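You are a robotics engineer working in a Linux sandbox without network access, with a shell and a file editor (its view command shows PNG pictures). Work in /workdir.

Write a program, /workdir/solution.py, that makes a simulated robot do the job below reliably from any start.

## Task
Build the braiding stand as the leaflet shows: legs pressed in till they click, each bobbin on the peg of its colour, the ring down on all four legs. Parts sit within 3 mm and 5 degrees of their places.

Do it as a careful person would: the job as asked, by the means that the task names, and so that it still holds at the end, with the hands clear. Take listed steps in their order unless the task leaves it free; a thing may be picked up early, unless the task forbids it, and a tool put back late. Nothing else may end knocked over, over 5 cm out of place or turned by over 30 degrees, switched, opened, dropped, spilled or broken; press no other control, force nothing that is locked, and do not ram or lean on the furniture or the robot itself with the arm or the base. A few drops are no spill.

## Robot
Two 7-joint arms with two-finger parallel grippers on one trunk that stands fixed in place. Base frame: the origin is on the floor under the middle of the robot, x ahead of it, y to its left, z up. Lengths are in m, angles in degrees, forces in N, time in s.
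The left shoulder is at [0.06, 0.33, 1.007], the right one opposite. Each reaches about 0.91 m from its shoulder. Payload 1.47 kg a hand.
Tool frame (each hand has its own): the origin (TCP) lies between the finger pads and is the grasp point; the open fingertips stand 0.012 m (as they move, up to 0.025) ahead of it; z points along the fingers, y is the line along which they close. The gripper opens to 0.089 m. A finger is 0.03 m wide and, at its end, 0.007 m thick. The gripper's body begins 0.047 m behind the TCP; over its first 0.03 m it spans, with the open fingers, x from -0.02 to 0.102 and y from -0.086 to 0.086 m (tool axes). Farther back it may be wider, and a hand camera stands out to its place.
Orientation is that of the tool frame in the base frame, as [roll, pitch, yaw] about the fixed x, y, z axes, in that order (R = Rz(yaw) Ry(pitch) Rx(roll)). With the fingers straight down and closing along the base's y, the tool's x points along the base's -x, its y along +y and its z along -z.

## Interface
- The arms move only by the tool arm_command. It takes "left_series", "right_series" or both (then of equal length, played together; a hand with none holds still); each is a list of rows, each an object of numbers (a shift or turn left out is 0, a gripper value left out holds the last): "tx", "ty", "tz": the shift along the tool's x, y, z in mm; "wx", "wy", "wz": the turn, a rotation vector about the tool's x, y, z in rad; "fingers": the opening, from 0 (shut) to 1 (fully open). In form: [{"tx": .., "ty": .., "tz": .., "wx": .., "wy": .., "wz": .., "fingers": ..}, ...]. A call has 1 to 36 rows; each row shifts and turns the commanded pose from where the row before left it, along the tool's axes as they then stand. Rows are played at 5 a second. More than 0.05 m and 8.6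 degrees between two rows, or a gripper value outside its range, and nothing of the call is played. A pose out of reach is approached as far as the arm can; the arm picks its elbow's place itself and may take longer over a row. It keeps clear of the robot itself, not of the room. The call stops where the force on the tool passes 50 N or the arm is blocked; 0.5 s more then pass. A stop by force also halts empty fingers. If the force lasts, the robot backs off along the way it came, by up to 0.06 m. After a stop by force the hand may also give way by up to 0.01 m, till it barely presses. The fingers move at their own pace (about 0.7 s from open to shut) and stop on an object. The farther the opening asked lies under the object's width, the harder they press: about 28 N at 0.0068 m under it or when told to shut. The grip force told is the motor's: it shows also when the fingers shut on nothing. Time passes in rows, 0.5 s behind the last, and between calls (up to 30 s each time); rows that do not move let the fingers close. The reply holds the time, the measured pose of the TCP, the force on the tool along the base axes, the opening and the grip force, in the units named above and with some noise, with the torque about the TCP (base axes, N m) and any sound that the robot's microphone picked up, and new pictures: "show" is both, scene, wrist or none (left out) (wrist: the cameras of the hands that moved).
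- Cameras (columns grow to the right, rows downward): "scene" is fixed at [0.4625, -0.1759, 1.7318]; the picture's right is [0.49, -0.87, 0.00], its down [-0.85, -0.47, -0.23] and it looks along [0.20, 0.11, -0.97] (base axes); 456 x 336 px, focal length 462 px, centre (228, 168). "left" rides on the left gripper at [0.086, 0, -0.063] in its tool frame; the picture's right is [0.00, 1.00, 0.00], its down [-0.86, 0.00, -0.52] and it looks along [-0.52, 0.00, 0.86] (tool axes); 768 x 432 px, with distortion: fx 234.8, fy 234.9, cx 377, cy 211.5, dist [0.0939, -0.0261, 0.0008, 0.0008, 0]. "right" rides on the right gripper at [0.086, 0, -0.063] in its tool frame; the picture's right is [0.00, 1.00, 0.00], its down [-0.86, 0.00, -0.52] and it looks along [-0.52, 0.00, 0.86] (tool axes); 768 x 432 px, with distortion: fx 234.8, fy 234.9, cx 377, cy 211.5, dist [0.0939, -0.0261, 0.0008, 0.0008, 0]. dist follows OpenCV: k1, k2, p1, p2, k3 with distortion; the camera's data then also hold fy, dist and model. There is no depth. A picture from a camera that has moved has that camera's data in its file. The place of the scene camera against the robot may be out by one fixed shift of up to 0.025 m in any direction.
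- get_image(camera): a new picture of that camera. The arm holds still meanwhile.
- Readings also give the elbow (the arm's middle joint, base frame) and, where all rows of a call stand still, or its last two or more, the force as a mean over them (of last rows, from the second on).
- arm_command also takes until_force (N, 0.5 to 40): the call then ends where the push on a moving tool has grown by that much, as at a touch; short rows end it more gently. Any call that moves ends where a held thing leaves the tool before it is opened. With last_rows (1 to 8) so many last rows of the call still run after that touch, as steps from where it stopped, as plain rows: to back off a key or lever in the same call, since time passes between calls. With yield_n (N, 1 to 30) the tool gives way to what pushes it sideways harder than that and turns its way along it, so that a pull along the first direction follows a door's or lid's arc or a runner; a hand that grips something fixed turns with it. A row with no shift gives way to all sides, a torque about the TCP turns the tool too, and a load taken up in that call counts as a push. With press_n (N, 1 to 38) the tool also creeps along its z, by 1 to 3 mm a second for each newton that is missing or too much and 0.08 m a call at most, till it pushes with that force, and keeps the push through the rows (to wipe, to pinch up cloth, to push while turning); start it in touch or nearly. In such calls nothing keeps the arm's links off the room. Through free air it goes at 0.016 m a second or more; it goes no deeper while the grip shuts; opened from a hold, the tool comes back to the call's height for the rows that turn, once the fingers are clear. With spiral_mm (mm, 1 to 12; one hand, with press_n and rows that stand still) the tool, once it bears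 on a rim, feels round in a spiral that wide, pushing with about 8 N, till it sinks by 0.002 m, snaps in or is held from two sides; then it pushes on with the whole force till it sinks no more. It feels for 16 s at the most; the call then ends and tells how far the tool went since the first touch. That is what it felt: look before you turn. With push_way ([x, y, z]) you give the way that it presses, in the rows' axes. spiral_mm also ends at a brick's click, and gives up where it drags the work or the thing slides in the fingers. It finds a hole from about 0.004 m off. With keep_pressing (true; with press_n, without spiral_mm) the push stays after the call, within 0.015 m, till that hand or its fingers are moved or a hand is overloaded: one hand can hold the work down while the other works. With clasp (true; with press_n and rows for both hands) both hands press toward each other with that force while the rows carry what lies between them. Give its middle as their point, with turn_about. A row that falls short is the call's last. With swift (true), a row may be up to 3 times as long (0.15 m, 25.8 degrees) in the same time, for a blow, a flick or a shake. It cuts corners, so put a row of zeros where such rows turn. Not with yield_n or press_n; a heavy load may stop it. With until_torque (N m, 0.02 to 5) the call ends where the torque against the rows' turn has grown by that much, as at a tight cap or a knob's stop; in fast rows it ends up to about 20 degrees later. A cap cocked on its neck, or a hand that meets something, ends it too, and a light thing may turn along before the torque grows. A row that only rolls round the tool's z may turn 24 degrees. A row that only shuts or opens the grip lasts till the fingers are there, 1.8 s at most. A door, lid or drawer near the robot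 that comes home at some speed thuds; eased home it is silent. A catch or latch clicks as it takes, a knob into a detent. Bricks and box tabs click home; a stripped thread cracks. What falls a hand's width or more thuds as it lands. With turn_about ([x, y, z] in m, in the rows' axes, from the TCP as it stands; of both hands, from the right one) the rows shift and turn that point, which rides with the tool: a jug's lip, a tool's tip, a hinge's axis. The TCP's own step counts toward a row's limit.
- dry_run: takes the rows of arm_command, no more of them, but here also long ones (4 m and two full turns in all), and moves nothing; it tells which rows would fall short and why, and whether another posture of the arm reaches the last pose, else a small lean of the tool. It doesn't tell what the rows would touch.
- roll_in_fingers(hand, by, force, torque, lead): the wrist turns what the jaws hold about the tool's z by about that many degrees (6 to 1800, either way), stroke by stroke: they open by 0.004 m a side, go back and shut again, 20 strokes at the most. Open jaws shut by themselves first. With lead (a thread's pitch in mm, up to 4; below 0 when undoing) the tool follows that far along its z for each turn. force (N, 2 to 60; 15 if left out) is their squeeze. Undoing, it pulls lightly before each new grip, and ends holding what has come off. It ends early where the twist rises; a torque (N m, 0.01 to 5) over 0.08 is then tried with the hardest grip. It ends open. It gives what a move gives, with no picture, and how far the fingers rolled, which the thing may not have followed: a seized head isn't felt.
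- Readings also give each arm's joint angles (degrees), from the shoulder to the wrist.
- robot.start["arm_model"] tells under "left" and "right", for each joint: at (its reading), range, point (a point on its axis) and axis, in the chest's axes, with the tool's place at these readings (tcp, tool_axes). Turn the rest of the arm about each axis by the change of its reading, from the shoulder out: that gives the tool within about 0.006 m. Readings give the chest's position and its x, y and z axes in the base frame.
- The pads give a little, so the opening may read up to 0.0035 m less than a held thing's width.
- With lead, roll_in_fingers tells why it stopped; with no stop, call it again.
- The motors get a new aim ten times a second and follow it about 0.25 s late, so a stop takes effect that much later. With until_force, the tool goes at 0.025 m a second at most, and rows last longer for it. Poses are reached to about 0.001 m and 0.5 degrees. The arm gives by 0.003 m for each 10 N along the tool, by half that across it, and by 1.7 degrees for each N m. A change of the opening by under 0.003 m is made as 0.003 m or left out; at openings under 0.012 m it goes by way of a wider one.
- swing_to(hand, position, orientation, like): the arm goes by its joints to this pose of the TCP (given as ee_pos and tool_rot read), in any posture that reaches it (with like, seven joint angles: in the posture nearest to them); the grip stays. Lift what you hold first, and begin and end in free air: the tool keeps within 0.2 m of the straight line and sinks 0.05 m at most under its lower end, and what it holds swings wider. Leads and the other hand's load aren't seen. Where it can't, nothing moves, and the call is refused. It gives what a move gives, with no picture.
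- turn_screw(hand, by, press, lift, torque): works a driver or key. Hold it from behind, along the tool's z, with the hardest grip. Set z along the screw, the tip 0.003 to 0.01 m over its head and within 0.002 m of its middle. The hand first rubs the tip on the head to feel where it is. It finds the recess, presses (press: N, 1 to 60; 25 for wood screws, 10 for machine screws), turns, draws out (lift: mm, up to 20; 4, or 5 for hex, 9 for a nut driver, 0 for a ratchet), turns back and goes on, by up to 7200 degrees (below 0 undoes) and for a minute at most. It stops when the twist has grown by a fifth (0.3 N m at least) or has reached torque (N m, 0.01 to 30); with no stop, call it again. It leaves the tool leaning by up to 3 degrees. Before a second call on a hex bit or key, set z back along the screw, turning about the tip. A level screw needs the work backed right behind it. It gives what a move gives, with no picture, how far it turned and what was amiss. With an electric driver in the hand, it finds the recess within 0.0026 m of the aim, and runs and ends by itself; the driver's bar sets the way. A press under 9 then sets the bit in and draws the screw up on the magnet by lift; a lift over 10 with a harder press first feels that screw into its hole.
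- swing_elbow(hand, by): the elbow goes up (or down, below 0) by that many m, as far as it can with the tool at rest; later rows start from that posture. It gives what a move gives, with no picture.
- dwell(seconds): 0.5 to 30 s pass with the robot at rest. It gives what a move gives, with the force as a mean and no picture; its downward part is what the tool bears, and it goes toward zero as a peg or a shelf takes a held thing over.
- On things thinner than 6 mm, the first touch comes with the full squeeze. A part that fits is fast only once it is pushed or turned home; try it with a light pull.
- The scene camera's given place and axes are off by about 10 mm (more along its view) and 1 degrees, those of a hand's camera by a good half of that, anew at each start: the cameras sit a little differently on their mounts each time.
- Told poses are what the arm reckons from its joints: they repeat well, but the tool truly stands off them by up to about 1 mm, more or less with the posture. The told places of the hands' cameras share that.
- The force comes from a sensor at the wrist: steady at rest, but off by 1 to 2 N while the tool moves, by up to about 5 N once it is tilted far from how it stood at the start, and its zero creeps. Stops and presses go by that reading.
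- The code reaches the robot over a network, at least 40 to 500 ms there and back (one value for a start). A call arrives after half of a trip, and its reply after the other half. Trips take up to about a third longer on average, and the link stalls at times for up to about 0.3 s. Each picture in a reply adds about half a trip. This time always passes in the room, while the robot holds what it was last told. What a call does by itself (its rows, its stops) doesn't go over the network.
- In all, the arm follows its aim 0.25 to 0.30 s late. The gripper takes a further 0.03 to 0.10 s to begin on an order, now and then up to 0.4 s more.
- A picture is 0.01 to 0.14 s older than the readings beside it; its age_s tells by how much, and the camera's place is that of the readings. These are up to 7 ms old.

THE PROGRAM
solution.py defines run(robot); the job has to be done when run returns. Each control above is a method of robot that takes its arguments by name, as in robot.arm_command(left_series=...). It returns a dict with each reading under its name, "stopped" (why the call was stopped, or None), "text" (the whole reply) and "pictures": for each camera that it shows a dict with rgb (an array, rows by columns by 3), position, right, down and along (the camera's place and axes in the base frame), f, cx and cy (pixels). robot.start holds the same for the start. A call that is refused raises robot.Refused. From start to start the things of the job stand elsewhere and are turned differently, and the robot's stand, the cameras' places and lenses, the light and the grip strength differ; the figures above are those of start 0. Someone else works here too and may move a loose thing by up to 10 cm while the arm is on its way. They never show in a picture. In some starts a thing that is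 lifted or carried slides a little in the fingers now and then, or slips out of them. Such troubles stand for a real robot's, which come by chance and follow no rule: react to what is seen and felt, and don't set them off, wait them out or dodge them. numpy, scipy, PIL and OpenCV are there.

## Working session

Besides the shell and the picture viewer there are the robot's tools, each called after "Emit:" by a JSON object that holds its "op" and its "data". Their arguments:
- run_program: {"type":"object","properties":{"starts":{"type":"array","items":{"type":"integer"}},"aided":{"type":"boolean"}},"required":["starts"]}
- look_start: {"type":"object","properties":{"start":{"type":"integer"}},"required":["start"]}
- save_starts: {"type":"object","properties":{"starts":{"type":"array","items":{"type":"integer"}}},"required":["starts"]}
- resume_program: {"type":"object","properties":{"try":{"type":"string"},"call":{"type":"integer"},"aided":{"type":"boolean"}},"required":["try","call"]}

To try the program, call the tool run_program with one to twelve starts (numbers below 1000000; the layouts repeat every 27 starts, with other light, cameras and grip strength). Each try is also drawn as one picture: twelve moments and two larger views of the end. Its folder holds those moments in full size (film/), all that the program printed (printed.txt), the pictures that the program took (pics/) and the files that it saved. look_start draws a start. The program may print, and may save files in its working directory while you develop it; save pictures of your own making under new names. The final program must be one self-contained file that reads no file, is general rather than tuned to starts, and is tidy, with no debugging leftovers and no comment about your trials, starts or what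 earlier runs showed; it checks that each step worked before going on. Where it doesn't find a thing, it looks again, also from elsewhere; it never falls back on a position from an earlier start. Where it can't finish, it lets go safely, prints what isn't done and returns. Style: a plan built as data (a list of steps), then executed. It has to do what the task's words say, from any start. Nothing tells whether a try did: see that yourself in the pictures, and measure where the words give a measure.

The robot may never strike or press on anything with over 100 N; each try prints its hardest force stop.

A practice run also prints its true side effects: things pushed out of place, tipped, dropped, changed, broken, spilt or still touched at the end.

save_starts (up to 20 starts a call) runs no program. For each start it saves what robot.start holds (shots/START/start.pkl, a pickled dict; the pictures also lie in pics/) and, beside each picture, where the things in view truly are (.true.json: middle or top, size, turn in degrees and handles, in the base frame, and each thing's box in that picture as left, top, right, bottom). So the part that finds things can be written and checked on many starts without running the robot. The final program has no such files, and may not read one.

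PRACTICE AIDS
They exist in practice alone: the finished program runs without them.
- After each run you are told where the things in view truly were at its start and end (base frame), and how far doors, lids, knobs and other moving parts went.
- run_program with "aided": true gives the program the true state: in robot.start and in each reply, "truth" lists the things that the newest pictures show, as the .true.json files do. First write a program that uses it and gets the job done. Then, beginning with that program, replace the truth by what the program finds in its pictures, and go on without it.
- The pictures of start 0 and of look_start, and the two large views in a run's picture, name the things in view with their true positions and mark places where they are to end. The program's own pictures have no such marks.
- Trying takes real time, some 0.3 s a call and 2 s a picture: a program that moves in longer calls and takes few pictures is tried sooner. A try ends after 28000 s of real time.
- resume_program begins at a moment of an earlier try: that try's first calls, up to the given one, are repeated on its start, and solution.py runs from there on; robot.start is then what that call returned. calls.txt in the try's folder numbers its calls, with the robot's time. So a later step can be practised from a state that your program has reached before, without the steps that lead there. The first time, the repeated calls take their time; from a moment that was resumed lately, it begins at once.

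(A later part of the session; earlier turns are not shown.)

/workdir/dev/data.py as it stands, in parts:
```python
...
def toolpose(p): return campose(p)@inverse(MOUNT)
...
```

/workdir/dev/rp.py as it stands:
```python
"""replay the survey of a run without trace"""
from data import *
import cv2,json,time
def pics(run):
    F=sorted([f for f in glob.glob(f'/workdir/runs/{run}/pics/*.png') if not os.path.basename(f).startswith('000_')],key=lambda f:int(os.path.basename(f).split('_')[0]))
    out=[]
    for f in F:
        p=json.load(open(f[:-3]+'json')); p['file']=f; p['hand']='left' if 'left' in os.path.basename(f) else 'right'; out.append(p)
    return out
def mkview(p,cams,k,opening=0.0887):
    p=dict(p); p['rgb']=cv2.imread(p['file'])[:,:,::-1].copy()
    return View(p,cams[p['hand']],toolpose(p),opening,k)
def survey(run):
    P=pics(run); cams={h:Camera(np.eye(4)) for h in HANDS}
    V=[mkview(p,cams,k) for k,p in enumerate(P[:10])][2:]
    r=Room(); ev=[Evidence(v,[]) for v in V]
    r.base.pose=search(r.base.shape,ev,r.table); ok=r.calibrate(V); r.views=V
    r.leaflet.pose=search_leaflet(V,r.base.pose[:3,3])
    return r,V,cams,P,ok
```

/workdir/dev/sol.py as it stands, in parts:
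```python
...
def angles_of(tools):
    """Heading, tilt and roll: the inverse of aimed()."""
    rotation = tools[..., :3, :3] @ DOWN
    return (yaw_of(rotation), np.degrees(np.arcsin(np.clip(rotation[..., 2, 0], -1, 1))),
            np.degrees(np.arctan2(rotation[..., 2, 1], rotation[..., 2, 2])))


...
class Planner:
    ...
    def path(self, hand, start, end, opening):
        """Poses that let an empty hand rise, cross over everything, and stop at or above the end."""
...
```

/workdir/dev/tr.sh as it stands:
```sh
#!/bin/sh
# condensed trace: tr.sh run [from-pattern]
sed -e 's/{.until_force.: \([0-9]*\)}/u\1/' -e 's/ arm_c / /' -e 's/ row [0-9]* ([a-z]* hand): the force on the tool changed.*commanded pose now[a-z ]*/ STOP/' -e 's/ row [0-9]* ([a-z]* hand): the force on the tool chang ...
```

Emit:
{"op": "run_program", "data": {"starts": [81,83,84,85,86,87], "aided": false}}

```text
start 81: the program ran to its end; ended at 641 s after 362 calls; force stops 0; side effects: none; picture: runs/036_start81/film.png
truly, at the start (base frame, m): braiding stand base middle [0.662, -0.184, 0.763], turned -93.0 degrees; braiding bobbin middle [0.688, -0.013, 0.771], turned 14.0 degrees; braiding bobbin middle [0.669, 0.137, 0.76], turned 122.0 degrees; braiding bobbin middle [0.756, -0.03, 0.771], turned 115.0 degrees; braiding bobbin middle [0.63, -0.017, 0.771], turned -36.0 degrees; braiding ring middle [0.69, -0.414, 0.776], turned -77.0 degrees; stand leg middle [0.567, 0.049, 0.813], turned -86.0 degrees; stand leg middle [0.625, 0.053, 0.813], turned -86.0 degrees; stand leg middle [0.683, 0.057, 0.813], turned -86.0 degrees; stand leg middle [0.741, 0.061, 0.813], turned -86.0 degrees; spool pack middle [0.572, 0.325, 0.759], turned -95.0 degrees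; spool pack middle [0.66, 0.325, 0.759], turned -84.0 degrees; spool pack middle [0.572, 0.419, 0.759], turned -86.0 degrees; ring rest middle [0.69, -0.414, 0.753], turned -77.0 degrees; leg board middle [0.656, 0.019, 0.755], turned -86.0 degrees; mat middle [0.66, 0.372, 0.742], turned -90.0 degrees
truly, at the end (base frame, m): 
put the green bobbin on its peg: the green bobbin has slipped out of the fingers.
The stand is built.

start 83: the program ran to its end; ended at 653 s after 333 calls; force stops 0; side effects: none; picture: runs/036_start83/film.png
truly, at the start (base frame, m): braiding stand base middle [0.686, -0.099, 0.763], turned -81.0 degrees; braiding bobbin middle [0.689, 0.086, 0.771], turned 10.0 degrees; braiding bobbin middle [0.506, -0.062, 0.76], turned 83.0 degrees; braiding bobbin middle [0.747, 0.086, 0.771], turned 60.0 degrees; braiding bobbin middle [0.631, 0.086, 0.771], turned -40.0 degrees; braiding ring middle [0.631, -0.364, 0.776], turned -82.0 degrees; stand leg middle [0.573, 0.156, 0.813], turned -90.0 degrees; stand leg middle [0.631, 0.156, 0.813], turned -90.0 degrees; stand leg middle [0.689, 0.156, 0.813], turned -90.0 degrees; stand leg middle [0.747, 0.156, 0.813], turned -90.0 degrees; ring rest middle [0.631, -0.364, 0.753], turned -82.0 degrees; leg board middle [0.66, 0.12, 0.755], turned -90.0 degrees; spool pack middle [0.572, 0.425, 0.759], turned -95.0 degrees; spool pack middle [0.66, 0.425, 0.759], turned -84.0 degrees; spool pack middle [0.572, 0.519, 0.759], turned -86.0 degrees
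truly, at the end (base frame, m): braiding stand base middle [0.686, -0.099, 0.763], turned -81.0 degrees; braiding bobbin middle [0.602, -0.037, 0.784], turned -10.0 degrees; braiding bobbin middle [0.625, -0.183, 0.784], turned 76.0 degrees; braiding bobbin middle [0.771, -0.16, 0.784], turned 98.0 degrees; braiding bobbin middle [0.748, -0.015, 0.784], turned -62.0 degrees; braiding ring middle [0.686, -0.099, 0.858], turned -81.0 degrees; stand leg middle [0.731, -0.132, 0.807], turned -117.0 degrees; stand leg middle [0.719, -0.055, 0.807], turned -109.0 degrees; stand leg middle [0.654, -0.144, 0.807], turned -107.0 degrees; stand leg middle [0.642, -0.066, 0.807], turned -111.0 degrees; spool pack middle [0.572, 0.425, 0.759], turned -95.0 degrees; ring rest middle [0.631, -0.364, 0.753], turned -82.0 degrees; spool pack middle [0.572, 0.519, 0.759], turned -86.0 degrees; spool pack middle [0.66, 0.425, 0.759], turned -84.0 degrees; calculator middle [0.3, -0.58, 0.81], turned 174.0 degrees; mat middle [0.66, 0.472, 0.742], turned -90.0 degrees
The stand is built.

start 84: the program ran to its end; ended at 701 s after 325 calls; force stops 0; side effects: none; picture: runs/036_start84/film.png
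truly, at the start (base frame, m): braiding stand base middle [0.681, -0.149, 0.763], turned -96.0 degrees; braiding bobbin middle [0.689, 0.036, 0.771], turned 10.0 degrees; braiding bobbin middle [0.577, 0.203, 0.76], turned -103.0 degrees; braiding bobbin middle [0.781, 0.036, 0.771], turned -156.0 degrees; braiding bobbin middle [0.631, 0.036, 0.771], turned -40.0 degrees; braiding ring middle [0.631, -0.4, 0.776], turned -114.0 degrees; stand leg middle [0.573, 0.106, 0.813], turned -90.0 degrees; stand leg middle [0.631, 0.106, 0.813], turned -90.0 degrees; stand leg middle [0.689, 0.106, 0.813], turned -90.0 degrees; stand leg middle [0.747, 0.106, 0.813], turned -90.0 degrees; ring rest middle [0.631, -0.4, 0.753], turned -114.0 degrees; leg board middle [0.66, 0.07, 0.755], turned -90.0 degrees
truly, at the end (base frame, m): braiding stand base middle [0.681, -0.149, 0.763], turned -96.0 degrees; braiding bobbin middle [0.616, -0.068, 0.784], turned -1.0 degrees; braiding bobbin middle [0.6, -0.215, 0.784], turned -137.0 degrees; braiding bobbin middle [0.747, -0.231, 0.784], turned -136.0 degrees; braiding bobbin middle [0.763, -0.083, 0.784], turned -68.0 degrees; braiding ring middle [0.681, -0.149, 0.858], turned -96.0 degrees; stand leg middle [0.716, -0.192, 0.807], turned -127.0 degrees; stand leg middle [0.724, -0.115, 0.807], turned -111.0 degrees; stand leg middle [0.646, -0.106, 0.807], turned -115.0 degrees; stand leg middle [0.638, -0.184, 0.807], turned -135.0 degrees; spool pack middle [0.572, 0.375, 0.759], turned -95.0 degrees; spool pack middle [0.572, 0.469, 0.759], turned -86.0 degrees; ring rest middle [0.631, -0.4, 0.753], turned -114.0 degrees; spool pack middle [0.66, 0.375, 0.759], turned -84.0 degrees; spool pack middle [0.66, 0.469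, 0.759], turned -92.0 degrees; mat middle [0.66, 0.422, 0.742], turned -90.0 degrees
The stand is built.

start 85: the program ran to its end; ended at 552 s after 328 calls; force stops 0; side effects: none; picture: runs/036_start85/film.png
truly, at the start (base frame, m): braiding stand base middle [0.66, -0.05, 0.763], turned -90.0 degrees; braiding bobbin middle [0.689, 0.136, 0.771], turned 10.0 degrees; braiding bobbin middle [0.691, 0.262, 0.76], turned 122.0 degrees; braiding bobbin middle [0.779, 0.084, 0.76], turned 105.0 degrees; braiding bobbin middle [0.631, 0.136, 0.771], turned -40.0 degrees; braiding ring middle [0.647, -0.282, 0.776], turned -77.0 degrees; stand leg middle [0.573, 0.206, 0.813], turned -90.0 degrees; stand leg middle [0.631, 0.206, 0.813], turned -90.0 degrees; stand leg middle [0.689, 0.206, 0.813], turned -90.0 degrees; stand leg middle [0.747, 0.206, 0.813], turned -90.0 degrees; ring rest middle [0.647, -0.282, 0.753], turned -77.0 degrees; spool pack middle [0.572, 0.475, 0.759], turned -95.0 degrees; leg board middle [0.66, 0.17, 0.755], turned -90.0 degrees
truly, at the end (base frame, m): braiding stand base middle [0.66, -0.05, 0.763], turned -90.0 degrees; braiding bobbin middle [0.586, 0.023, 0.784], turned 2.0 degrees; braiding bobbin middle [0.586, -0.125, 0.784], turned -153.0 degrees; braiding bobbin middle [0.734, -0.124, 0.784], turned 144.0 degrees; braiding bobbin middle [0.735, 0.024, 0.784], turned -82.0 degrees; braiding ring middle [0.66, -0.05, 0.858], turned -90.0 degrees; stand leg middle [0.699, -0.089, 0.807], turned -103.0 degrees; stand leg middle [0.699, -0.011, 0.807], turned -107.0 degrees; stand leg middle [0.621, -0.089, 0.807], turned -111.0 degrees; stand leg middle [0.621, -0.011, 0.807],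 turned -101.0 degrees; spool pack middle [0.572, 0.475, 0.759], turned -95.0 degrees; calculator middle [0.3, -0.53, 0.81], turned 174.0 degrees; ring rest middle [0.647, -0.282, 0.753], turned -77.0 degrees; spool pack middle [0.66, 0.475, 0.759], turned -84.0 degrees; spool pack middle [0.572, 0.569, 0.759], turned -86.0 degrees; rubber stamp middle [0.33, -0.65, 0.839], turned -172.0 degrees
The stand is built.

start 86: the program ran to its end; ended at 668 s after 349 calls; force stops 0; side effects: none; picture: runs/036_start86/film.png
truly, at the start (base frame, m): braiding stand base middle [0.654, -0.054, 0.763], turned -89.0 degrees; braiding bobbin middle [0.679, 0.136, 0.771], turned 7.0 degrees; braiding bobbin middle [0.543, 0.068, 0.758], turned 178.0 degrees; braiding bobbin middle [0.737, 0.133, 0.771], turned 57.0 degrees; braiding bobbin middle [0.621, 0.14, 0.771], turned -43.0 degrees; braiding ring middle [0.633, -0.271, 0.776], turned -94.0 degrees; stand leg middle [0.567, 0.213, 0.813], turned -93.0 degrees; stand leg middle [0.625, 0.21, 0.813], turned -93.0 degrees; stand leg middle [0.683, 0.206, 0.813], turned -93.0 degrees; stand leg middle [0.741, 0.203, 0.813], turned -93.0 degrees; leg board middle [0.652, 0.172, 0.755], turned -93.0 degrees; spool pack middle [0.572, 0.475, 0.759], turned -95.0 degrees; spool pack middle [0.66, 0.475, 0.759], turned -84.0 degrees; ring rest middle [0.633, -0.271, 0.753], turned -94.0 degrees; spool pack middle [0.572, 0.569, 0.759], turned -86.0 degrees; mat middle [0.66, 0.522, 0.742], turned -90.0 degrees
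truly, at the end (base frame, m): braiding stand base middle [0.654, -0.053, 0.763], turned -89.0 degrees; braiding bobbin middle [0.579, 0.019, 0.784], turned -5.0 degrees; braiding bobbin middle [0.582, -0.129, 0.784], turned 160.0 degrees; braiding bobbin middle [0.73, -0.125, 0.784], turned 103.0 degrees; braiding bobbin middle [0.727, 0.023, 0.784], turned -95.0 degrees; braiding ring middle [0.654, -0.053, 0.858], turned -89.0 degrees; stand leg middle [0.694, -0.091, 0.807], turned -115.0 degrees; stand leg middle [0.692, -0.013, 0.807], turned -114.0 degrees; stand leg middle [0.616, -0.093, 0.807], turned -116.0 degrees; stand leg middle [0.614, -0.015, 0.807], turned -109.0 degrees; spool pack middle [0.572, 0.475, 0.759], turned -95.0 degrees; calculator middle [0.3, -0.53, 0.81], turned 174.0 degrees; ring rest middle [0.633, -0.271, 0.753], turned -94.0 degrees; spool pack middle [0.66, 0.475, 0.759], turned -84.0 degrees; spool pack middle [0.572, 0.569, 0.759], turned -86.0 degrees; rubber stamp middle [0.33, -0.65, 0.839], turned -172.0 degrees
The stand is built.

start 87: the program ran to its end; ended at 1510 s after 818 calls; force stops 0; side effects: bs green on the floor; picture: runs/036_start87/film.png
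truly, at the start (base frame, m): braiding stand base middle [0.657, -0.157, 0.763], turned -95.0 degrees; braiding bobbin middle [0.689, 0.036, 0.771], turned 10.0 degrees; braiding bobbin middle [0.734, 0.177, 0.76], turned -131.0 degrees; braiding bobbin middle [0.744, -0.037, 0.758], turned 173.0 degrees; braiding bobbin middle [0.631, 0.036, 0.771], turned -40.0 degrees; braiding ring middle [0.633, -0.395, 0.776], turned -86.0 degrees; stand leg middle [0.573, 0.106, 0.813], turned -90.0 degrees; stand leg middle [0.631, 0.106, 0.813], turned -90.0 degrees; stand leg middle [0.689, 0.106, 0.813], turned -90.0 degrees; stand leg middle [0.747, 0.106, 0.813], turned -90.0 degrees; spool pack middle [0.572, 0.375, 0.759], turned -95.0 degrees; leg board middle [0.66, 0.07, 0.755], turned -90.0 degrees; spool pack middle [0.66, 0.375, 0.759], turned -84.0 degrees; spool pack middle [0.572, 0.469, 0.759], turned -86.0 degrees; mat middle [0.66, 0.422, 0.742], turned -90.0 degrees; spool pack middle [0.66, 0.469, 0.759], turned -92.0 degrees
truly, at the end (base frame, m): braiding stand base middle [0.657, -0.157, 0.763], turned -95.0 degrees; braiding bobbin middle [0.688, 0.034, 0.771], turned 10.0 degrees; braiding bobbin middle [0.734, 0.177, 0.76], turned -131.0 degrees; braiding bobbin middle [0.493, -0.563, 0.018], turned -115.0 degrees; braiding bobbin middle [0.63, 0.034, 0.771], turned -40.0 degrees; braiding ring middle [0.633, -0.395, 0.776], turned -86.0 degrees; stand leg middle [0.692, -0.199, 0.807], turned -126.0 degrees; stand leg middle [0.7, -0.122, 0.807], turned -118.0 degrees; stand leg middle [0.615, -0.192, 0.807], turned -127.0 degrees; stand leg middle [0.622, -0.114, 0.807], turned -114.0 degrees; spool pack middle [0.572, 0.375, 0.759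], turned -95.0 degrees; spool pack middle [0.572, 0.469, 0.759], turned -86.0 degrees; ring rest middle [0.633, -0.395, 0.753], turned -86.0 degrees; spool pack middle [0.66, 0.375, 0.759], turned -84.0 degrees; spool pack middle [0.66, 0.469, 0.759], turned -92.0 degrees; mat middle [0.66, 0.422, 0.742], turned -90.0 degrees
press in the leg by the red peg: the leg is not where it was.
put the green bobbin on its peg: the green bobbin has slipped out of the fingers.
put the green bobbin on its peg: the green bobbin is not to be found.
put the green bobbin on its peg: the green bobbin is not to be found.
put the green bobbin on its peg: the green bobbin is not to be found.
put the green bobbin on its peg: the green bobbin is not to be found.
put the green bobbin on its peg: the green bobbin is not to be found.
put the green bobbin on its peg: the green bobbin is not to be found.
put the green bobbin on its peg: the green bobbin is not to be found.
put the green bobbin on its peg: the green bobbin is not to be found.
put the green bobbin on its peg: the green bobbin is not to be found.
Not done: put the green bobbin on its peg; put the blue bobbin on its peg; put the yellow bobbin on its peg; put the red bobbin on its peg; check the legs and the bobbins; put the ring down on the legs; check the whole stand; take the hands away.
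```

View /workdir/runs/036_start87/film.png

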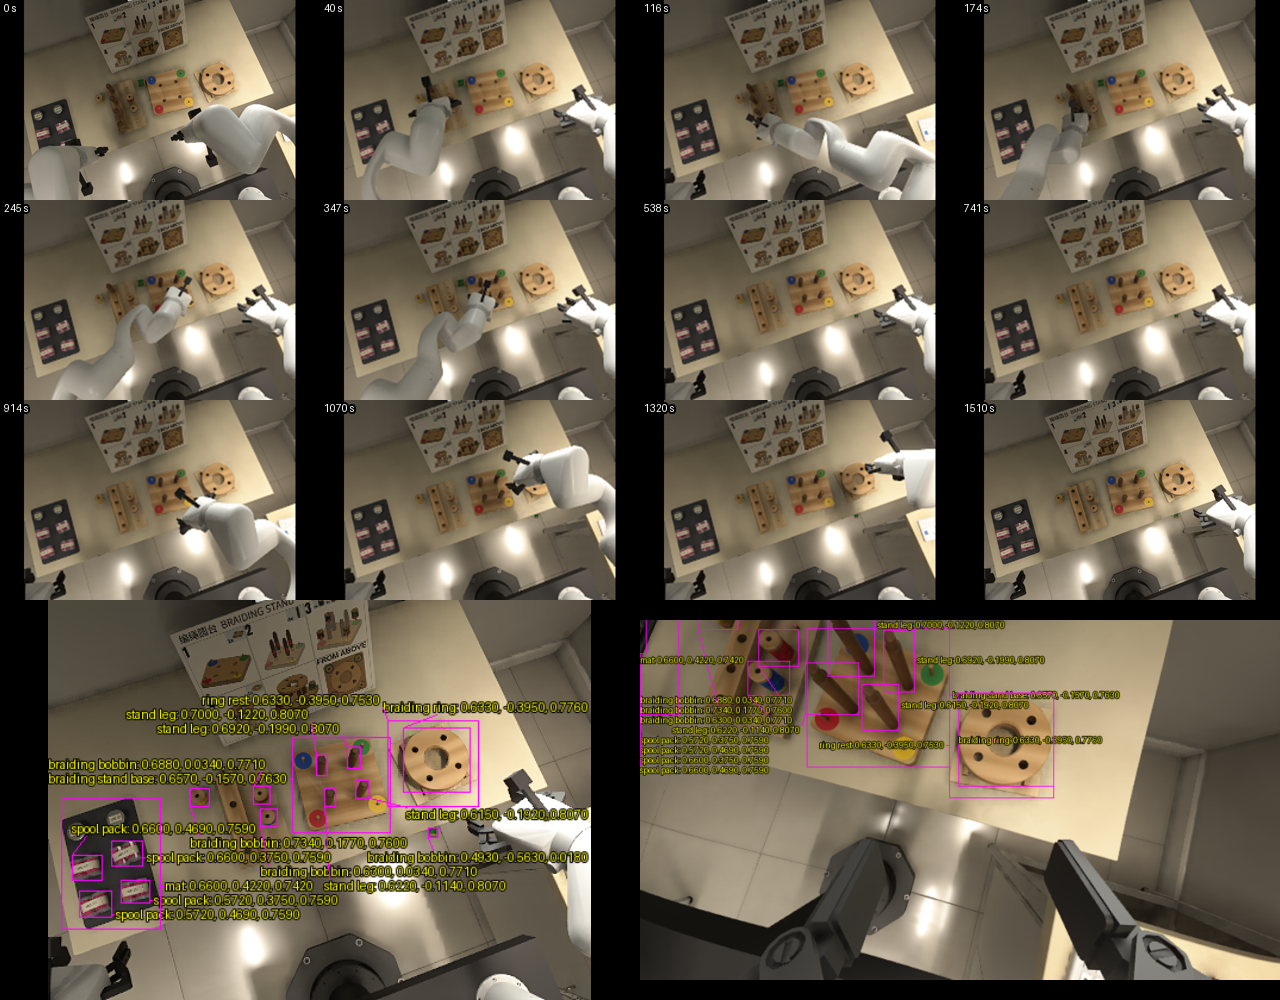

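```bash
cd /workdir; ls runs/036_start87/film runs/036_start81/film; sed -n 165,215p runs/036_start87/calls.txt | tr '\n' ';'; ls runs/036_start87/pics/*.png | xargs -n1 basename | sed -n 30,50p | tr '\n' ' '
```

```text
runs/036_start81/film:
00_0s.png
01_23s.png
02_49s.png
03_95s.png
04_124s.png
05_161s.png
06_211s.png
07_264s.png
08_330s.png
09_417s.png
10_524s.png
11_641s.png

runs/036_start87/film:
00_0s.png
01_40s.png
02_116s.png
03_174s.png
04_245s.png
05_347s.png
06_538s.png
07_741s.png
08_914s.png
09_1070s.png
10_1320s.png
11_1510s.png
165 335.8 s arm_command;166 337.1 s arm_command;167 339.0 s arm_command;168 340.4 s dwell;169 340.8 s get_image;170 346.6 s dry_run;171 348.1 s arm_command;172 352.5 s arm_command;173 353.9 s dwell;174 354.3 s get_image;175 359.1 s arm_command;176 360.5 s dwell;177 360.9 s get_image;178 363.2 s arm_command;179 366.8 s arm_command;180 368.1 s arm_command;181 370.2 s arm_command;182 371.6 s dwell;183 372.0 s get_image;184 378.3 s dry_run;185 384.0 s arm_command;186 385.4 s dwell;187 385.8 s get_image;188 389.6 s arm_command;189 392.4 s arm_command;190 393.7 s arm_command;191 395.6 s arm_command;192 397.0 s dwell;193 397.5 s get_image;194 403.1 s arm_command;195 405.6 s swing_to;196 405.9 s dry_run;197 411.0 s arm_command;198 412.4 s dwell;199 412.9 s get_image;200 422.1 s arm_command;201 423.5 s dwell;202 423.9 s get_image;203 425.9 s arm_command;204 429.4 s arm_command;205 430.9 s arm_command;206 433.2 s arm_command;207 434.7 s dwell;208 435.1 s get_image;209 437.4 s dry_run;210 442.6 s arm_command;211 443.0 s dry_run;212 444.9 s arm_command;213 449.5 s arm_command;214 450.8 s dwell;215 451.2 s get_image;167_left.png 173_left.png 177_left.png 180_left.png 187_left.png 192_left.png 200_left.png 206_left.png 209_left.png 216_left.png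 220_left.png 227_left.png 234_right.png 237_right.png 244_right.png 251_right.png 257_right.png 262_right.png 266_right.png 273_left.png 277_left.png 
```

```bash
cd /workdir/dev && sed -n 210,250p ../runs/036_start87/calls.txt | tr '\n' ';'; cat > r12.py <<'E'
from rp import *
P=pics('036_start87'); names=['187','192','200','206','209','216','220','227']
sel=[p for p in P if os.path.basename(p['file'])[:3] in names]
for p in sel:
    T=toolpose(p); print(os.path.basename(p['file']),T[:3,3],np.array(angles_of(T)).round(1))
im=[cv2.resize(cv2.imread(p['file']),None,fx=0.8,fy=0.8,interpolation=cv2.INTER_AREA) for p in sel]
cv2.imwrite('../v/s87.png',np.clip(1.3*np.vstack([np.hstack(im[i:i+2]) for i in range(0,8,2)]),0,255).astype(np.uint8))
E
python3 r12.py
```

```text
210 442.6 s arm_command;211 443.0 s dry_run;212 444.9 s arm_command;213 449.5 s arm_command;214 450.8 s dwell;215 451.2 s get_image;216 452.4 s dry_run;217 453.7 s arm_command;218 457.9 s arm_command;219 459.2 s dwell;220 459.7 s get_image;221 461.1 s dry_run;222 462.6 s arm_command;223 465.3 s arm_command;224 466.7 s dwell;225 467.0 s get_image;226 468.4 s dry_run;227 471.9 s arm_command;228 473.3 s dwell;229 473.6 s get_image;230 476.3 s arm_command;231 480.5 s swing_to;232 481.0 s dry_run;233 485.4 s arm_command;234 486.9 s dwell;235 487.3 s get_image;236 489.0 s dry_run;237 492.3 s arm_command;238 493.7 s dwell;239 494.0 s get_image;240 495.7 s dry_run;241 498.1 s arm_command;242 499.6 s dwell;243 499.9 s get_image;244 501.7 s dry_run;245 505.2 s arm_command;246 506.6 s dwell;247 507.0 s get_image;248 510.6 s swing_to;249 511.0 s dry_run;250 514.1 s arm_command;187_left.png [0.7427 0.1032 0.8669] [-14.9  40.   -0.1]
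192_left.png [ 0.6204 -0.1122  0.8614] [-37.7  40.    0.1]
200_left.png [ 0.6192 -0.1116  0.881 ] [-37.4  40.6  -0.2]
206_left.png [ 0.7233 -0.0292  0.9108] [-102.2   19.4   15.6]
209_left.png [ 0.7226 -0.0285  0.843 ] [-102.9   19.4   16.1]
216_left.png [ 0.7399 -0.0305  0.825 ] [-102.9   19.4   16.1]
220_left.png [0.6544 0.2056 0.8277] [-0.4 20.1  0.6]
227_left.png [0.6546 0.2054 0.8459] [-0.4 20.1  0.5]
```

View /workdir/v/s87.png

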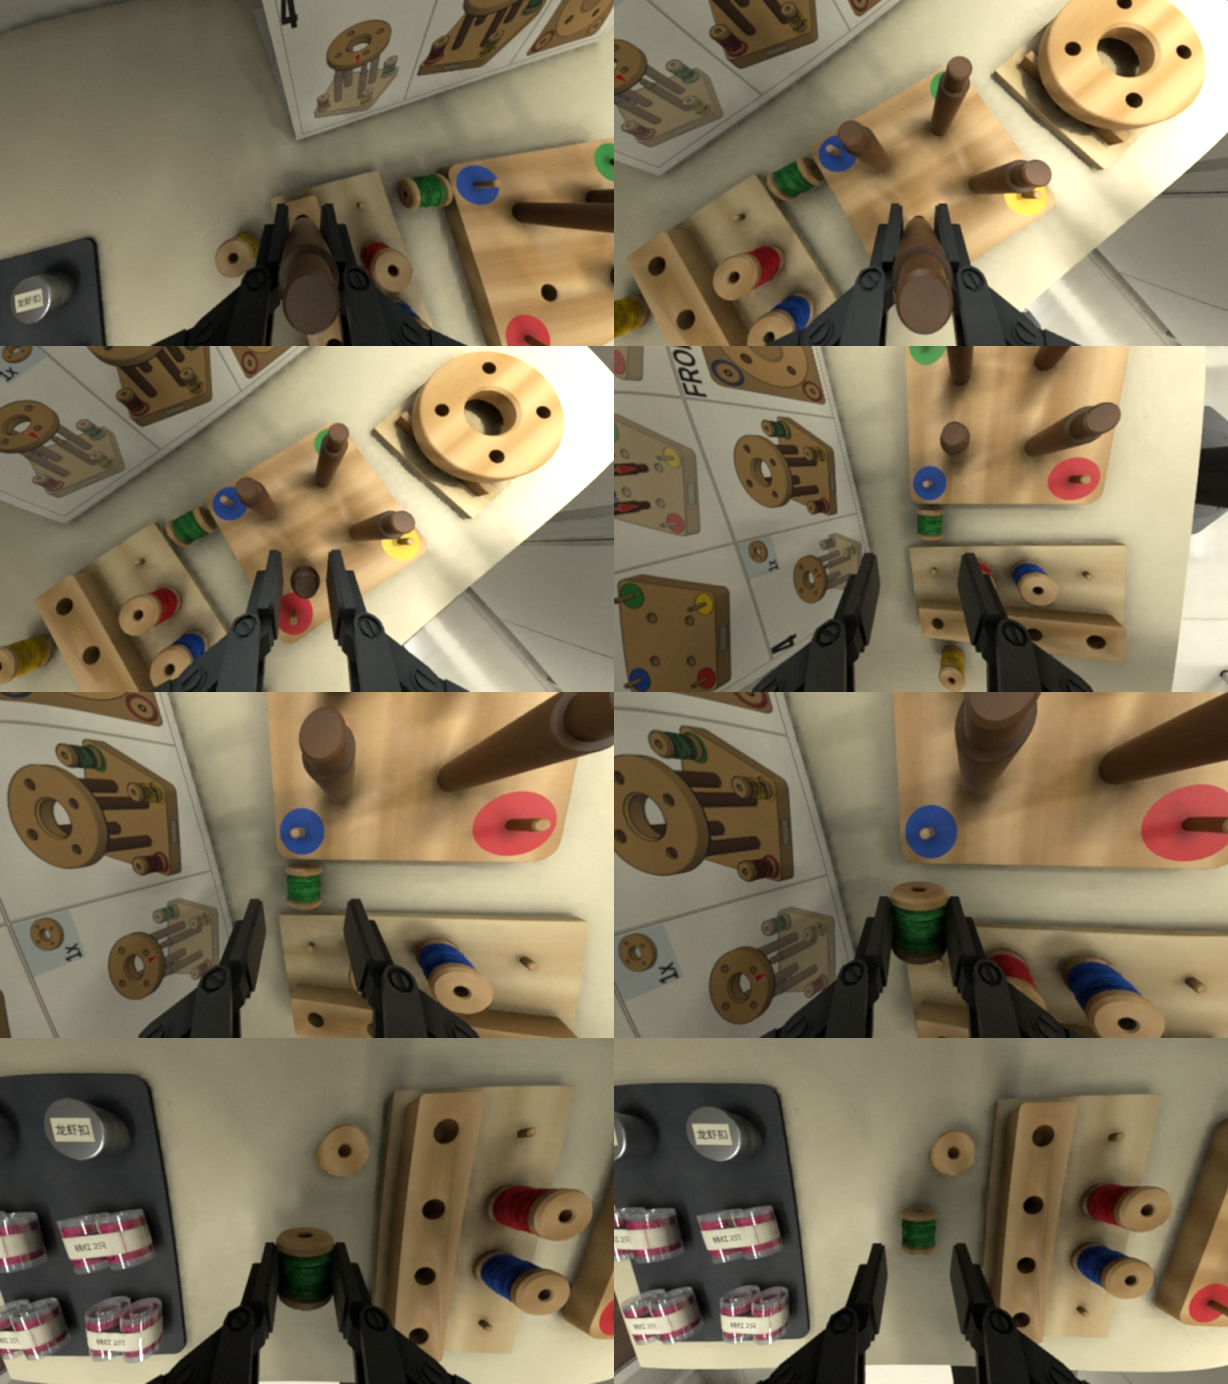

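```bash
cd /workdir/dev && sed -n 196,226p ../runs/036_start87/calls.txt | tr '\n' ';'; sed -i "s/names=\[.*\]/names=['234','237','244','251','257','262']/; s/range(0,8,2)/range(0,6,2)/" r12.py; python3 r12.py
```

```text
196 405.9 s dry_run;197 411.0 s arm_command;198 412.4 s dwell;199 412.9 s get_image;200 422.1 s arm_command;201 423.5 s dwell;202 423.9 s get_image;203 425.9 s arm_command;204 429.4 s arm_command;205 430.9 s arm_command;206 433.2 s arm_command;207 434.7 s dwell;208 435.1 s get_image;209 437.4 s dry_run;210 442.6 s arm_command;211 443.0 s dry_run;212 444.9 s arm_command;213 449.5 s arm_command;214 450.8 s dwell;215 451.2 s get_image;216 452.4 s dry_run;217 453.7 s arm_command;218 457.9 s arm_command;219 459.2 s dwell;220 459.7 s get_image;221 461.1 s dry_run;222 462.6 s arm_command;223 465.3 s arm_command;224 466.7 s dwell;225 467.0 s get_image;226 468.4 s dry_run;234_right.png [0.6486 0.2033 1.0196] [ 0.5 59.9 -0.3]
237_right.png [0.6486 0.2033 0.8377] [ 0.5 59.9 -0.3]
244_right.png [0.6475 0.2039 0.8173] [-0.5 59.9 -0.2]
251_right.png [ 0.6261 -0.2285  0.9206] [44.9 24.9 -0. ]
257_right.png [ 0.5162 -0.2391  0.9394] [-4.9 52.  -0.3]
262_right.png [ 0.6165 -0.3982  0.9698] [ 5.  25.1 -0.1]
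```

View /workdir/v/s87.png

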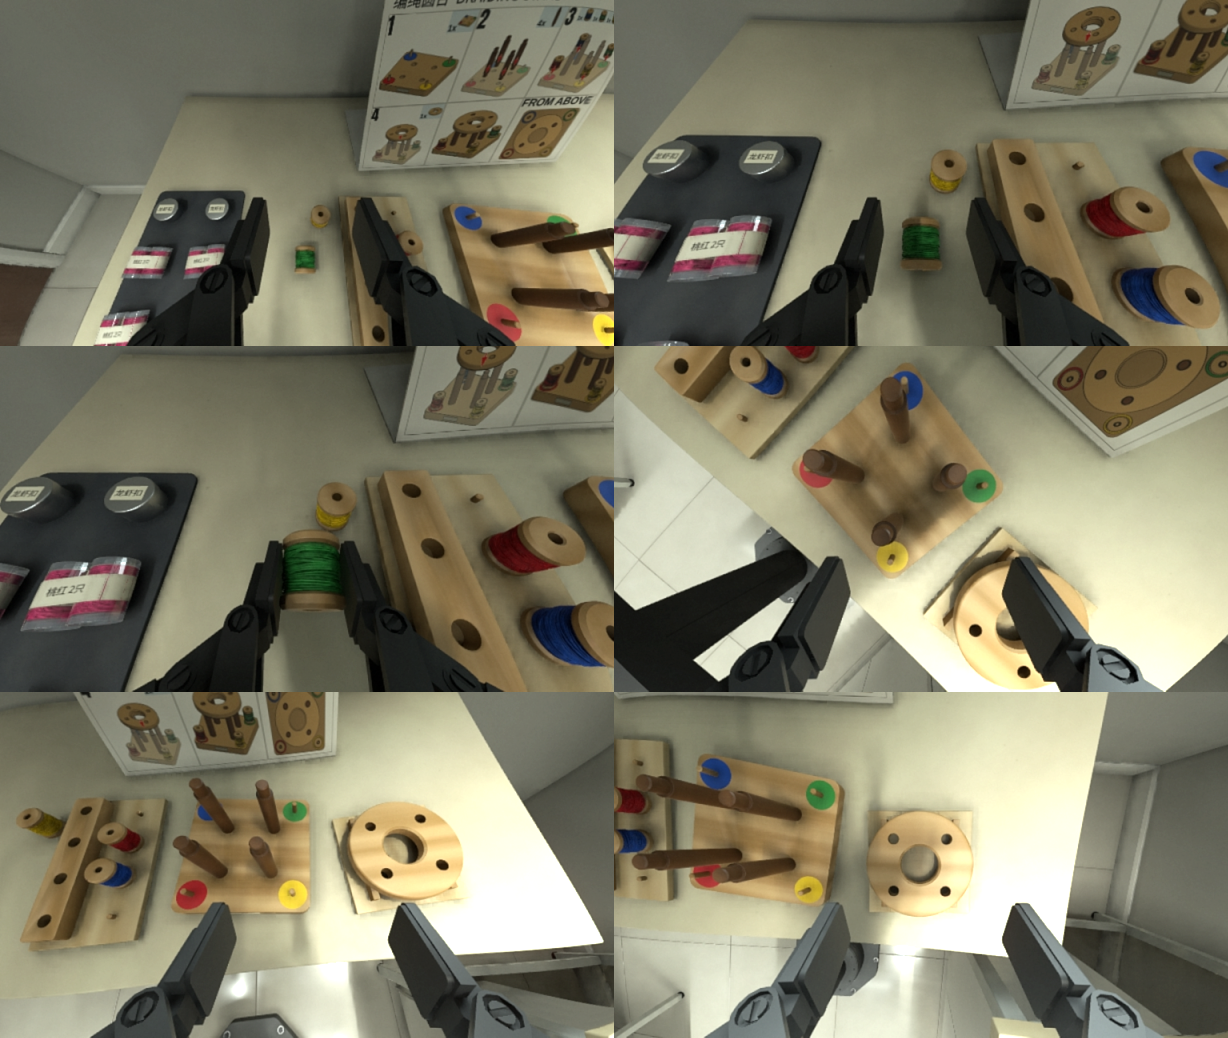

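```bash
cd /workdir && for r in runs/0*_start*/; do if grep -q "slipped out" $r/printed.txt 2>/dev/null && ! grep -q "DEV: " $r/solution.py && [ -f $r/trace.txt ]; then echo "#### $r"; dev/tr.sh $(basename $r) | grep -E "CHOOSE|slipped|STOP|find|left the|  held" | grep -B3 -A5 "MISHAP.*slipped" | grep -E "CHOOSE|slipped|left|find|STOP" | cut -c1-170 | head -7; fi; done 2>/dev/null | tail -120; grep -h "=====" dev/inject*.py
```

```text
#### runs/015_start0/
 CHOOSE red bobbin left cost 2.5 final [.6846 -.0110 .7871|-30.0 40.0 0.0] [.5891 -.1038 .7999|-45.0 40.0 -0.1] .0356
 CHOOSE red bobbin left cost 0.4 final [.6842 -.0117 .8377|-30.3 40.0 0.0] [.5891 -.1030 .8000|-43.0 43.3 -0.1] .0357
215 409s l 9 [.6608 -.0330 .8795|-33.4 40.9 0.2] o0.0 F [1.5 1.7 -0.7] J row 5 (left hand): the held thing left the tool; the commanded pose is now the measured one
 MISHAP the red bobbin has slipped out of the fingers
 find 0 red bobbin LOST
 find 1 red bobbin LOST
 find 2 red bobbin err[0.6 0.2 1.5] t85.7/90
#### runs/022_start12/
127 233s l 16 u8 [.6354 -.0496 .8110|-35.3 39.8 -0.1] o21.6 F [1.2 0.5 2.7] J STOP
 CHOOSE green bobbin left cost 28.1 RELAY [.8022 .0427 .7740|-31.6 30.0 -0.0] [.5784 .2500 .7740|30.6 30.0 -0.0] .0356
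144 264s l 6 [.8025 .0419 .8235|-32.2 29.7 -0.0] o0.0 F [0.5 0.2 1.8] J row 6 (left hand): the held thing left the tool; the commanded pose is now the measured one
 MISHAP the green bobbin has slipped out of the fingers
 find 0 green bobbin LOST
 find 1 green bobbin LOST
 find 2 green bobbin err[-0.4 0.8 -0.5] t90.0/90
#### runs/023_start21/
131 271s l 16 u8 [.6089 -.1097 .8111|-39.2 40.1 0.2] o21.6 F [-0.1 -0.4 1.6] J STOP
 CHOOSE green bobbin right cost 33.0 RELAY [.7614 -.0336 .7752|93.2 19.3 -15.9] [.5842 .2014 .7757|29.9 20.0 -0.0] .0356
151 314s r 6 [.7605 -.0340 .8186|93.4 19.2 -15.8] o0.0 F [0.5 0.2 -0.1] J row 5 (right hand): the held thing left the tool; the commanded pose is now the measured one
 MISHAP the green bobbin has slipped out of the fingers
 find 0 green bobbin LOST
 find 1 green bobbin LOST
 find 2 green bobbin err[-0.6 0.9 -0.2] t90.0/90
#### runs/024_start11/
166 290s r 16 u16 [.7607 -.1594 .8303|0.0 10.1 -0.1] o0.0 F [0.5 -0.1 1.6] J STOP
 CHOOSE blue bobbin left cost 3.2 final [.6287 .0870 .7864|-30.0 40.0 0.0] [.7579 -.0081 .8000|-60.0 40.0 -0.0] .0356
179 318s l 6 [.6288 .0861 .8367|-30.1 40.0 0.1] o0.0 F [-0.2 -0.1 -0.7] J row 6 (left hand): the held thing left the tool; the commanded pose is now the measured one
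 MISHAP the blue bobbin has slipped out of the fingers
 find 0 blue bobbin LOST
 find 1 blue bobbin LOST
 find 2 blue bobbin err[0. -0.3 -0.4] t0.0/0
#### runs/024_start9/
 CHOOSE yellow bobbin right cost 2.6 final [.4958 .1710 .7760|30.0 40.0 0.0] [.6025 -.1511 .8004|14.9 40.0 0.2] .0356
 CHOOSE yellow bobbin right cost 0.4 final [.4958 .1696 .8253|30.3 40.2 -0.3] [.6019 -.1503 .8003|14.0 40.0 0.1] .0359
191 343s r 18 [.5040 .1439 .9404|29.0 40.0 -0.3] o0.0 F [0. -1.8 -0.9] J [-82 -27 129 115 18 9 11] row 7 (right hand): the held thing left the tool; the commanded pose is
 MISHAP the yellow bobbin has slipped out of the fingers
 find 0 yellow bobbin LOST
 find 1 yellow bobbin LOST
 find 2 yellow bobbin LOST
#### runs/026_start47/
 CHOOSE blue bobbin left cost 3.1 final [.6270 .0869 .7868|-30.0 40.0 0.0] [.7599 -.0238 .7998|-59.9 40.0 -0.1] .0356
 CHOOSE blue bobbin left cost 0.7 final [.6269 .0874 .8366|-30.5 40.3 0.4] [.7601 -.0217 .7998|-55.2 40.0 -0.1] .0357
165 332s l 19 [.6935 .0635 .8671|-39.7 40.0 0.1] o0.0 F [-0.3 0.2 -0.8] J [-4 35 28 108 1 2 -26] row 8 (left hand): the held thing left the tool; the commanded pose is no
 MISHAP the blue bobbin has slipped out of the fingers
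 find 0 blue bobbin LOST
 find 1 blue bobbin LOST
 find 2 blue bobbin err[-1.1 -0.5 -0.3] t90.0/90
#### runs/027_start27/
55 128s r 9 u6 [.6955 -.2237 .8746|-1.2 40.4 0.2] o21.2 F [1.1 0. -0.4] J STOP
 CHOOSE leg right cost 0.1 RELAY [.6946 -.2239 .9447|-1.1 39.7 0.1] [.5631 .0464 .8175|44.0 40.0 -0.0] 0.022
59 139s r 32 [.5629 .0457 .8674|43.9 39.9 -0.0] o0.0 F [1.4 -0.1 -0.3] J [14 25 17 121 -36 -5 20] row 32 (right hand): the held thing left the tool; the commanded pose is
 MISHAP the leg has slipped out of the fingers
 find 0 leg LOST
 find 1 leg LOST
 find 2 leg LOST
#### runs/027_start31/
 CHOOSE red bobbin left cost 2.5 final [.6856 .1388 .7871|-15.0 40.0 0.0] [.5817 .0269 .8005|-30.0 40.0 0.0] .0356
 CHOOSE red bobbin left cost 0.4 final [.6843 .1389 .8368|-14.8 40.0 0.0] [.5815 .0264 .8005|-26.6 40.0 0.0] .0355
208 395s l 15 [.5815 .0258 .8575|-26.7 39.8 -0.1] o0.0 F [-0.4 0.4 0.9] J [39 21 -6 129 13 -10 -6] row 15 (left hand): the held thing left the tool; the commanded pose is
 MISHAP the red bobbin has slipped out of the fingers
 find 0 red bobbin LOST
 find 1 red bobbin LOST
 find 2 red bobbin err[-0.5 1.4 0. ] t0.0/0
#### runs/027_start32/
185 393s l 13 u4 [.5695 -.1194 .7943|-37.6 60.7 0.4] o35.6 F [2. -0.4 0.5] J STOP
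 CHOOSE red bobbin left cost 2.6 final [.6769 .1366 .7870|-15.0 40.0 0.0] [.5754 .0199 .8004|-30.0 40.1 -0.0] .0356
198 417s l 6 [.6754 .1363 .8371|-15.1 39.8 -0.0] o5.9 F [0.8 -0.5 0. ] J row 6 (left hand): the held thing left the tool; the commanded pose is now the measured one
 MISHAP the red bobbin has slipped out of the fingers
 find 0 red bobbin LOST
 find 1 red bobbin LOST
 find 2 red bobbin err[1.5 0.1 0.3] t0.0/0
#### runs/027_start33/
214 428s l 13 u4 [.5744 -.2225 .8019|-32.9 40.2 0.1] o35.6 F [-0.6 0. -0.1] J STOP
 CHOOSE red bobbin left cost 2.6 final [.6868 .0362 .7865|-30.0 40.0 0.0] [.5886 -.0752 .8001|-45.0 39.9 0.0] .0356
227 450s l 6 [.6868 .0361 .8363|-29.9 39.9 -0.1] o0.0 F [-0.7 0. 0. ] J row 6 (left hand): the held thing left the tool; the commanded pose is now the measured one
 MISHAP the red bobbin has slipped out of the fingers
 find 0 red bobbin LOST
 find 1 red bobbin LOST
 find 2 red bobbin err[0.8 -1.2 -0.4] t0.0/0
#### runs/031_start61/
145 264s r 31 u8 [.7501 -.1596 .8008|68.5 40.0 -0.1] o35.6 F [0.1 -0.1 0.8] J STOP
 CHOOSE blue bobbin left cost 3.2 final [.6304 .0865 .7871|-30.0 40.0 0.0] [.7442 -.0065 .8011|-59.9 40.1 -0.2] .0356
159 293s l 6 [.6301 .0868 .8374|-29.7 39.7 0.0] o15.5 F [-1.2 -0.5 0.3] J row 6 (left hand): the held thing left the tool; the commanded pose is now the measured one
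 MISHAP the blue bobbin has slipped out of the fingers
 find 0 blue bobbin LOST
 find 1 blue bobbin LOST
 find 2 blue bobbin err[2. -1.3 0.2] t0.0/0
#### runs/031_start62/
118 206s l 29 u8 [.6559 -.0482 .8121|-36.5 40.0 -0.0] o21.7 F [0.2 -0.4 0.6] J STOP
 CHOOSE green bobbin right cost 5.4 final [.8095 .0745 .7870|15.0 50.0 0.1] [.7762 -.1609 .8007|59.9 50.0 0.1] .0356
138 241s r 6 [.8090 .0740 .8375|15.2 49.9 -0.2] o0.0 F [0.1 -0.3 -0.5] J row 6 (right hand): the held thing left the tool; the commanded pose is now the measured one
 MISHAP the green bobbin has slipped out of the fingers
 find 0 green bobbin LOST
 find 1 green bobbin LOST
 find 2 green bobbin err[11.2 10. -10.7] t0.0/0
#### runs/034_start78/
194 394s r 31 u8 [.5650 -.2660 .7998|13.0 40.0 -0.1] o36.1 F [-0.1 -0.3 0.5] J STOP
 CHOOSE red bobbin left cost 2.6 final [.6852 -.0136 .7862|-30.0 40.0 0.0] [.5931 -.1170 .7995|-44.9 39.9 -0.1] .0356
208 424s l 6 [.6853 -.0136 .8355|-30.1 40.0 -0.3] o0.0 F [-0.3 -0.6 0.5] J row 6 (left hand): the held thing left the tool; the commanded pose is now the measured one
 MISHAP the red bobbin has slipped out of the fingers
 find 0 red bobbin LOST
 find 1 red bobbin LOST
 find 2 red bobbin err[-0.5 -0.6 -0.6] t0.0/0
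# ===== DEV: dropped parts, to practise the recovery =====
# ===== DEV: legs taken out of place, as after a slide =====
# ===== DEV: dropped parts, to practise the recovery =====
```

```bash
cd /workdir && cat > solution.py <<'E'
def run(robot):
    print(robot.start['text'][:1100])
    for k in range(6):
        for cam in ('right', 'scene'):
            r = robot.get_image(camera=cam)
            print(r['time_s'], cam, [([round(float(c), 3) for c in x['centre']], x['tilt']) for x in r['truth'] if x['name'] == 'braiding bobbin'])
E
```

```text
(no output)
```

Emit:
{"op": "resume_program", "data": {"try": "036_start87", "call": 210, "aided": true}}

```text
start 87: the program crashed; ended at 443 s after 1 calls; force stops 0; side effects: bs green on the floor; picture: runs/037_start87/film.png
truly, at the start (base frame, m): braiding stand base middle [0.657, -0.157, 0.763], turned -95.0 degrees; braiding bobbin middle [0.689, 0.036, 0.771], turned 10.0 degrees; braiding bobbin middle [0.734, 0.177, 0.76], turned -131.0 degrees; braiding bobbin middle [0.744, -0.037, 0.758], turned 173.0 degrees; braiding bobbin middle [0.631, 0.036, 0.771], turned -40.0 degrees; braiding ring middle [0.633, -0.395, 0.776], turned -86.0 degrees; stand leg middle [0.573, 0.106, 0.813], turned -90.0 degrees; stand leg middle [0.631, 0.106, 0.813], turned -90.0 degrees; stand leg middle [0.689, 0.106, 0.813], turned -90.0 degrees; stand leg middle [0.747, 0.106, 0.813], turned -90.0 degrees; spool pack middle [0.572, 0.375, 0.759], turned -95.0 degrees; leg board middle [0.66, 0.07, 0.755], turned -90.0 degrees; spool pack middle [0.66, 0.375, 0.759], turned -84.0 degrees; spool pack middle [0.572, 0.469, 0.759], turned -86.0 degrees; mat middle [0.66, 0.422, 0.742], turned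 -90.0 degrees; spool pack middle [0.66, 0.469, 0.759], turned -92.0 degrees
truly, at the end (base frame, m): braiding stand base middle [0.657, -0.157, 0.763], turned -95.0 degrees; braiding bobbin middle [0.688, 0.034, 0.771], turned 10.0 degrees; braiding bobbin middle [0.734, 0.177, 0.76], turned -131.0 degrees; braiding bobbin middle [0.502, -0.586, 0.025], turned 116.0 degrees; braiding bobbin middle [0.63, 0.034, 0.771], turned -40.0 degrees; braiding ring middle [0.633, -0.395, 0.776], turned -86.0 degrees; stand leg middle [0.692, -0.199, 0.807], turned -126.0 degrees; stand leg middle [0.7, -0.122, 0.807], turned -118.0 degrees; stand leg middle [0.615, -0.192, 0.807], turned -127.0 degrees; stand leg middle [0.622, -0.114, 0.807], turned -114.0 degrees; leg board middle [0.659, 0.067, 0.755], turned -90.0 degrees; spool pack middle [0.572, 0.375, 0.759], turned -95.0 degrees; spool pack middle [0.572, 0.469, 0.759], turned -86.0 degrees; spool pack middle [0.66, 0.375, 0.759], turned -84.0 degrees; spool pack middle [0.66, 0.469, 0.759], turned -92.0 degrees; mat middle [0.66, 0.422, 0.742], turned -90.0 degrees
time_s: 442.6
left_ee_pos: [0.4598, 0.36, 1.0201]
left_tool_rot: [-179.8, -35.0, -15.0]
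left_wrist_force: [0.0, 0.2, 0.2]
left_moment: [-0.05, -0.02, 0.09]
left_opening: 0.0428
left_finger_force: 0.0
left_joint angles: [-10.3, -37.0, 1.7, 153.4, 26.3, 33.5, -41.8]
left_elbow: [-0.0721, 0.3039, 1.273]
right_ee_pos: [0.548, -0.0296, 0.8277]
right_tool_rot: [-179.8, -17.9, -42.3]
right_wrist_force: [-0.1, -0.6, 0.1]
right_moment: [0.1, -0.04, 0.02]
right_opening: 0.0
right_finger_force: 19.8
right_joint angles: [-90.0, -49.1, 117.0, 105.5, 33.8, 48.6, 58.3]
right_elbow: [0.107, -0.0929, 1.1811]
right joints allow a turn about the tool's z of: [130.0, -270.0]
chest position: [-0.0, 0.0001, 1.0068]
chest axes: [[1.0, 0.0, 0.0], [0.0, 1.0, 0.0], [0.0, 0.0, 1.0]]
heard: thud
stopped in row 22 (right hand): the held thing left the tool; the commanded pose is now the measured one
Traceback (most recent call last):
  File "solution.py", line 6, in run
    print(r['time_s'], cam, [([round(float(c), 3) for c in x['centre']], x['tilt']) for x in r['truth'] if x['name'] == 'braiding bobbin'])
          ~^^^^^^^^^^
KeyError: 'time_s'
```

```bash
cd /workdir && cp dev/final_v2.py solution.py
```

```text
(no output)
```

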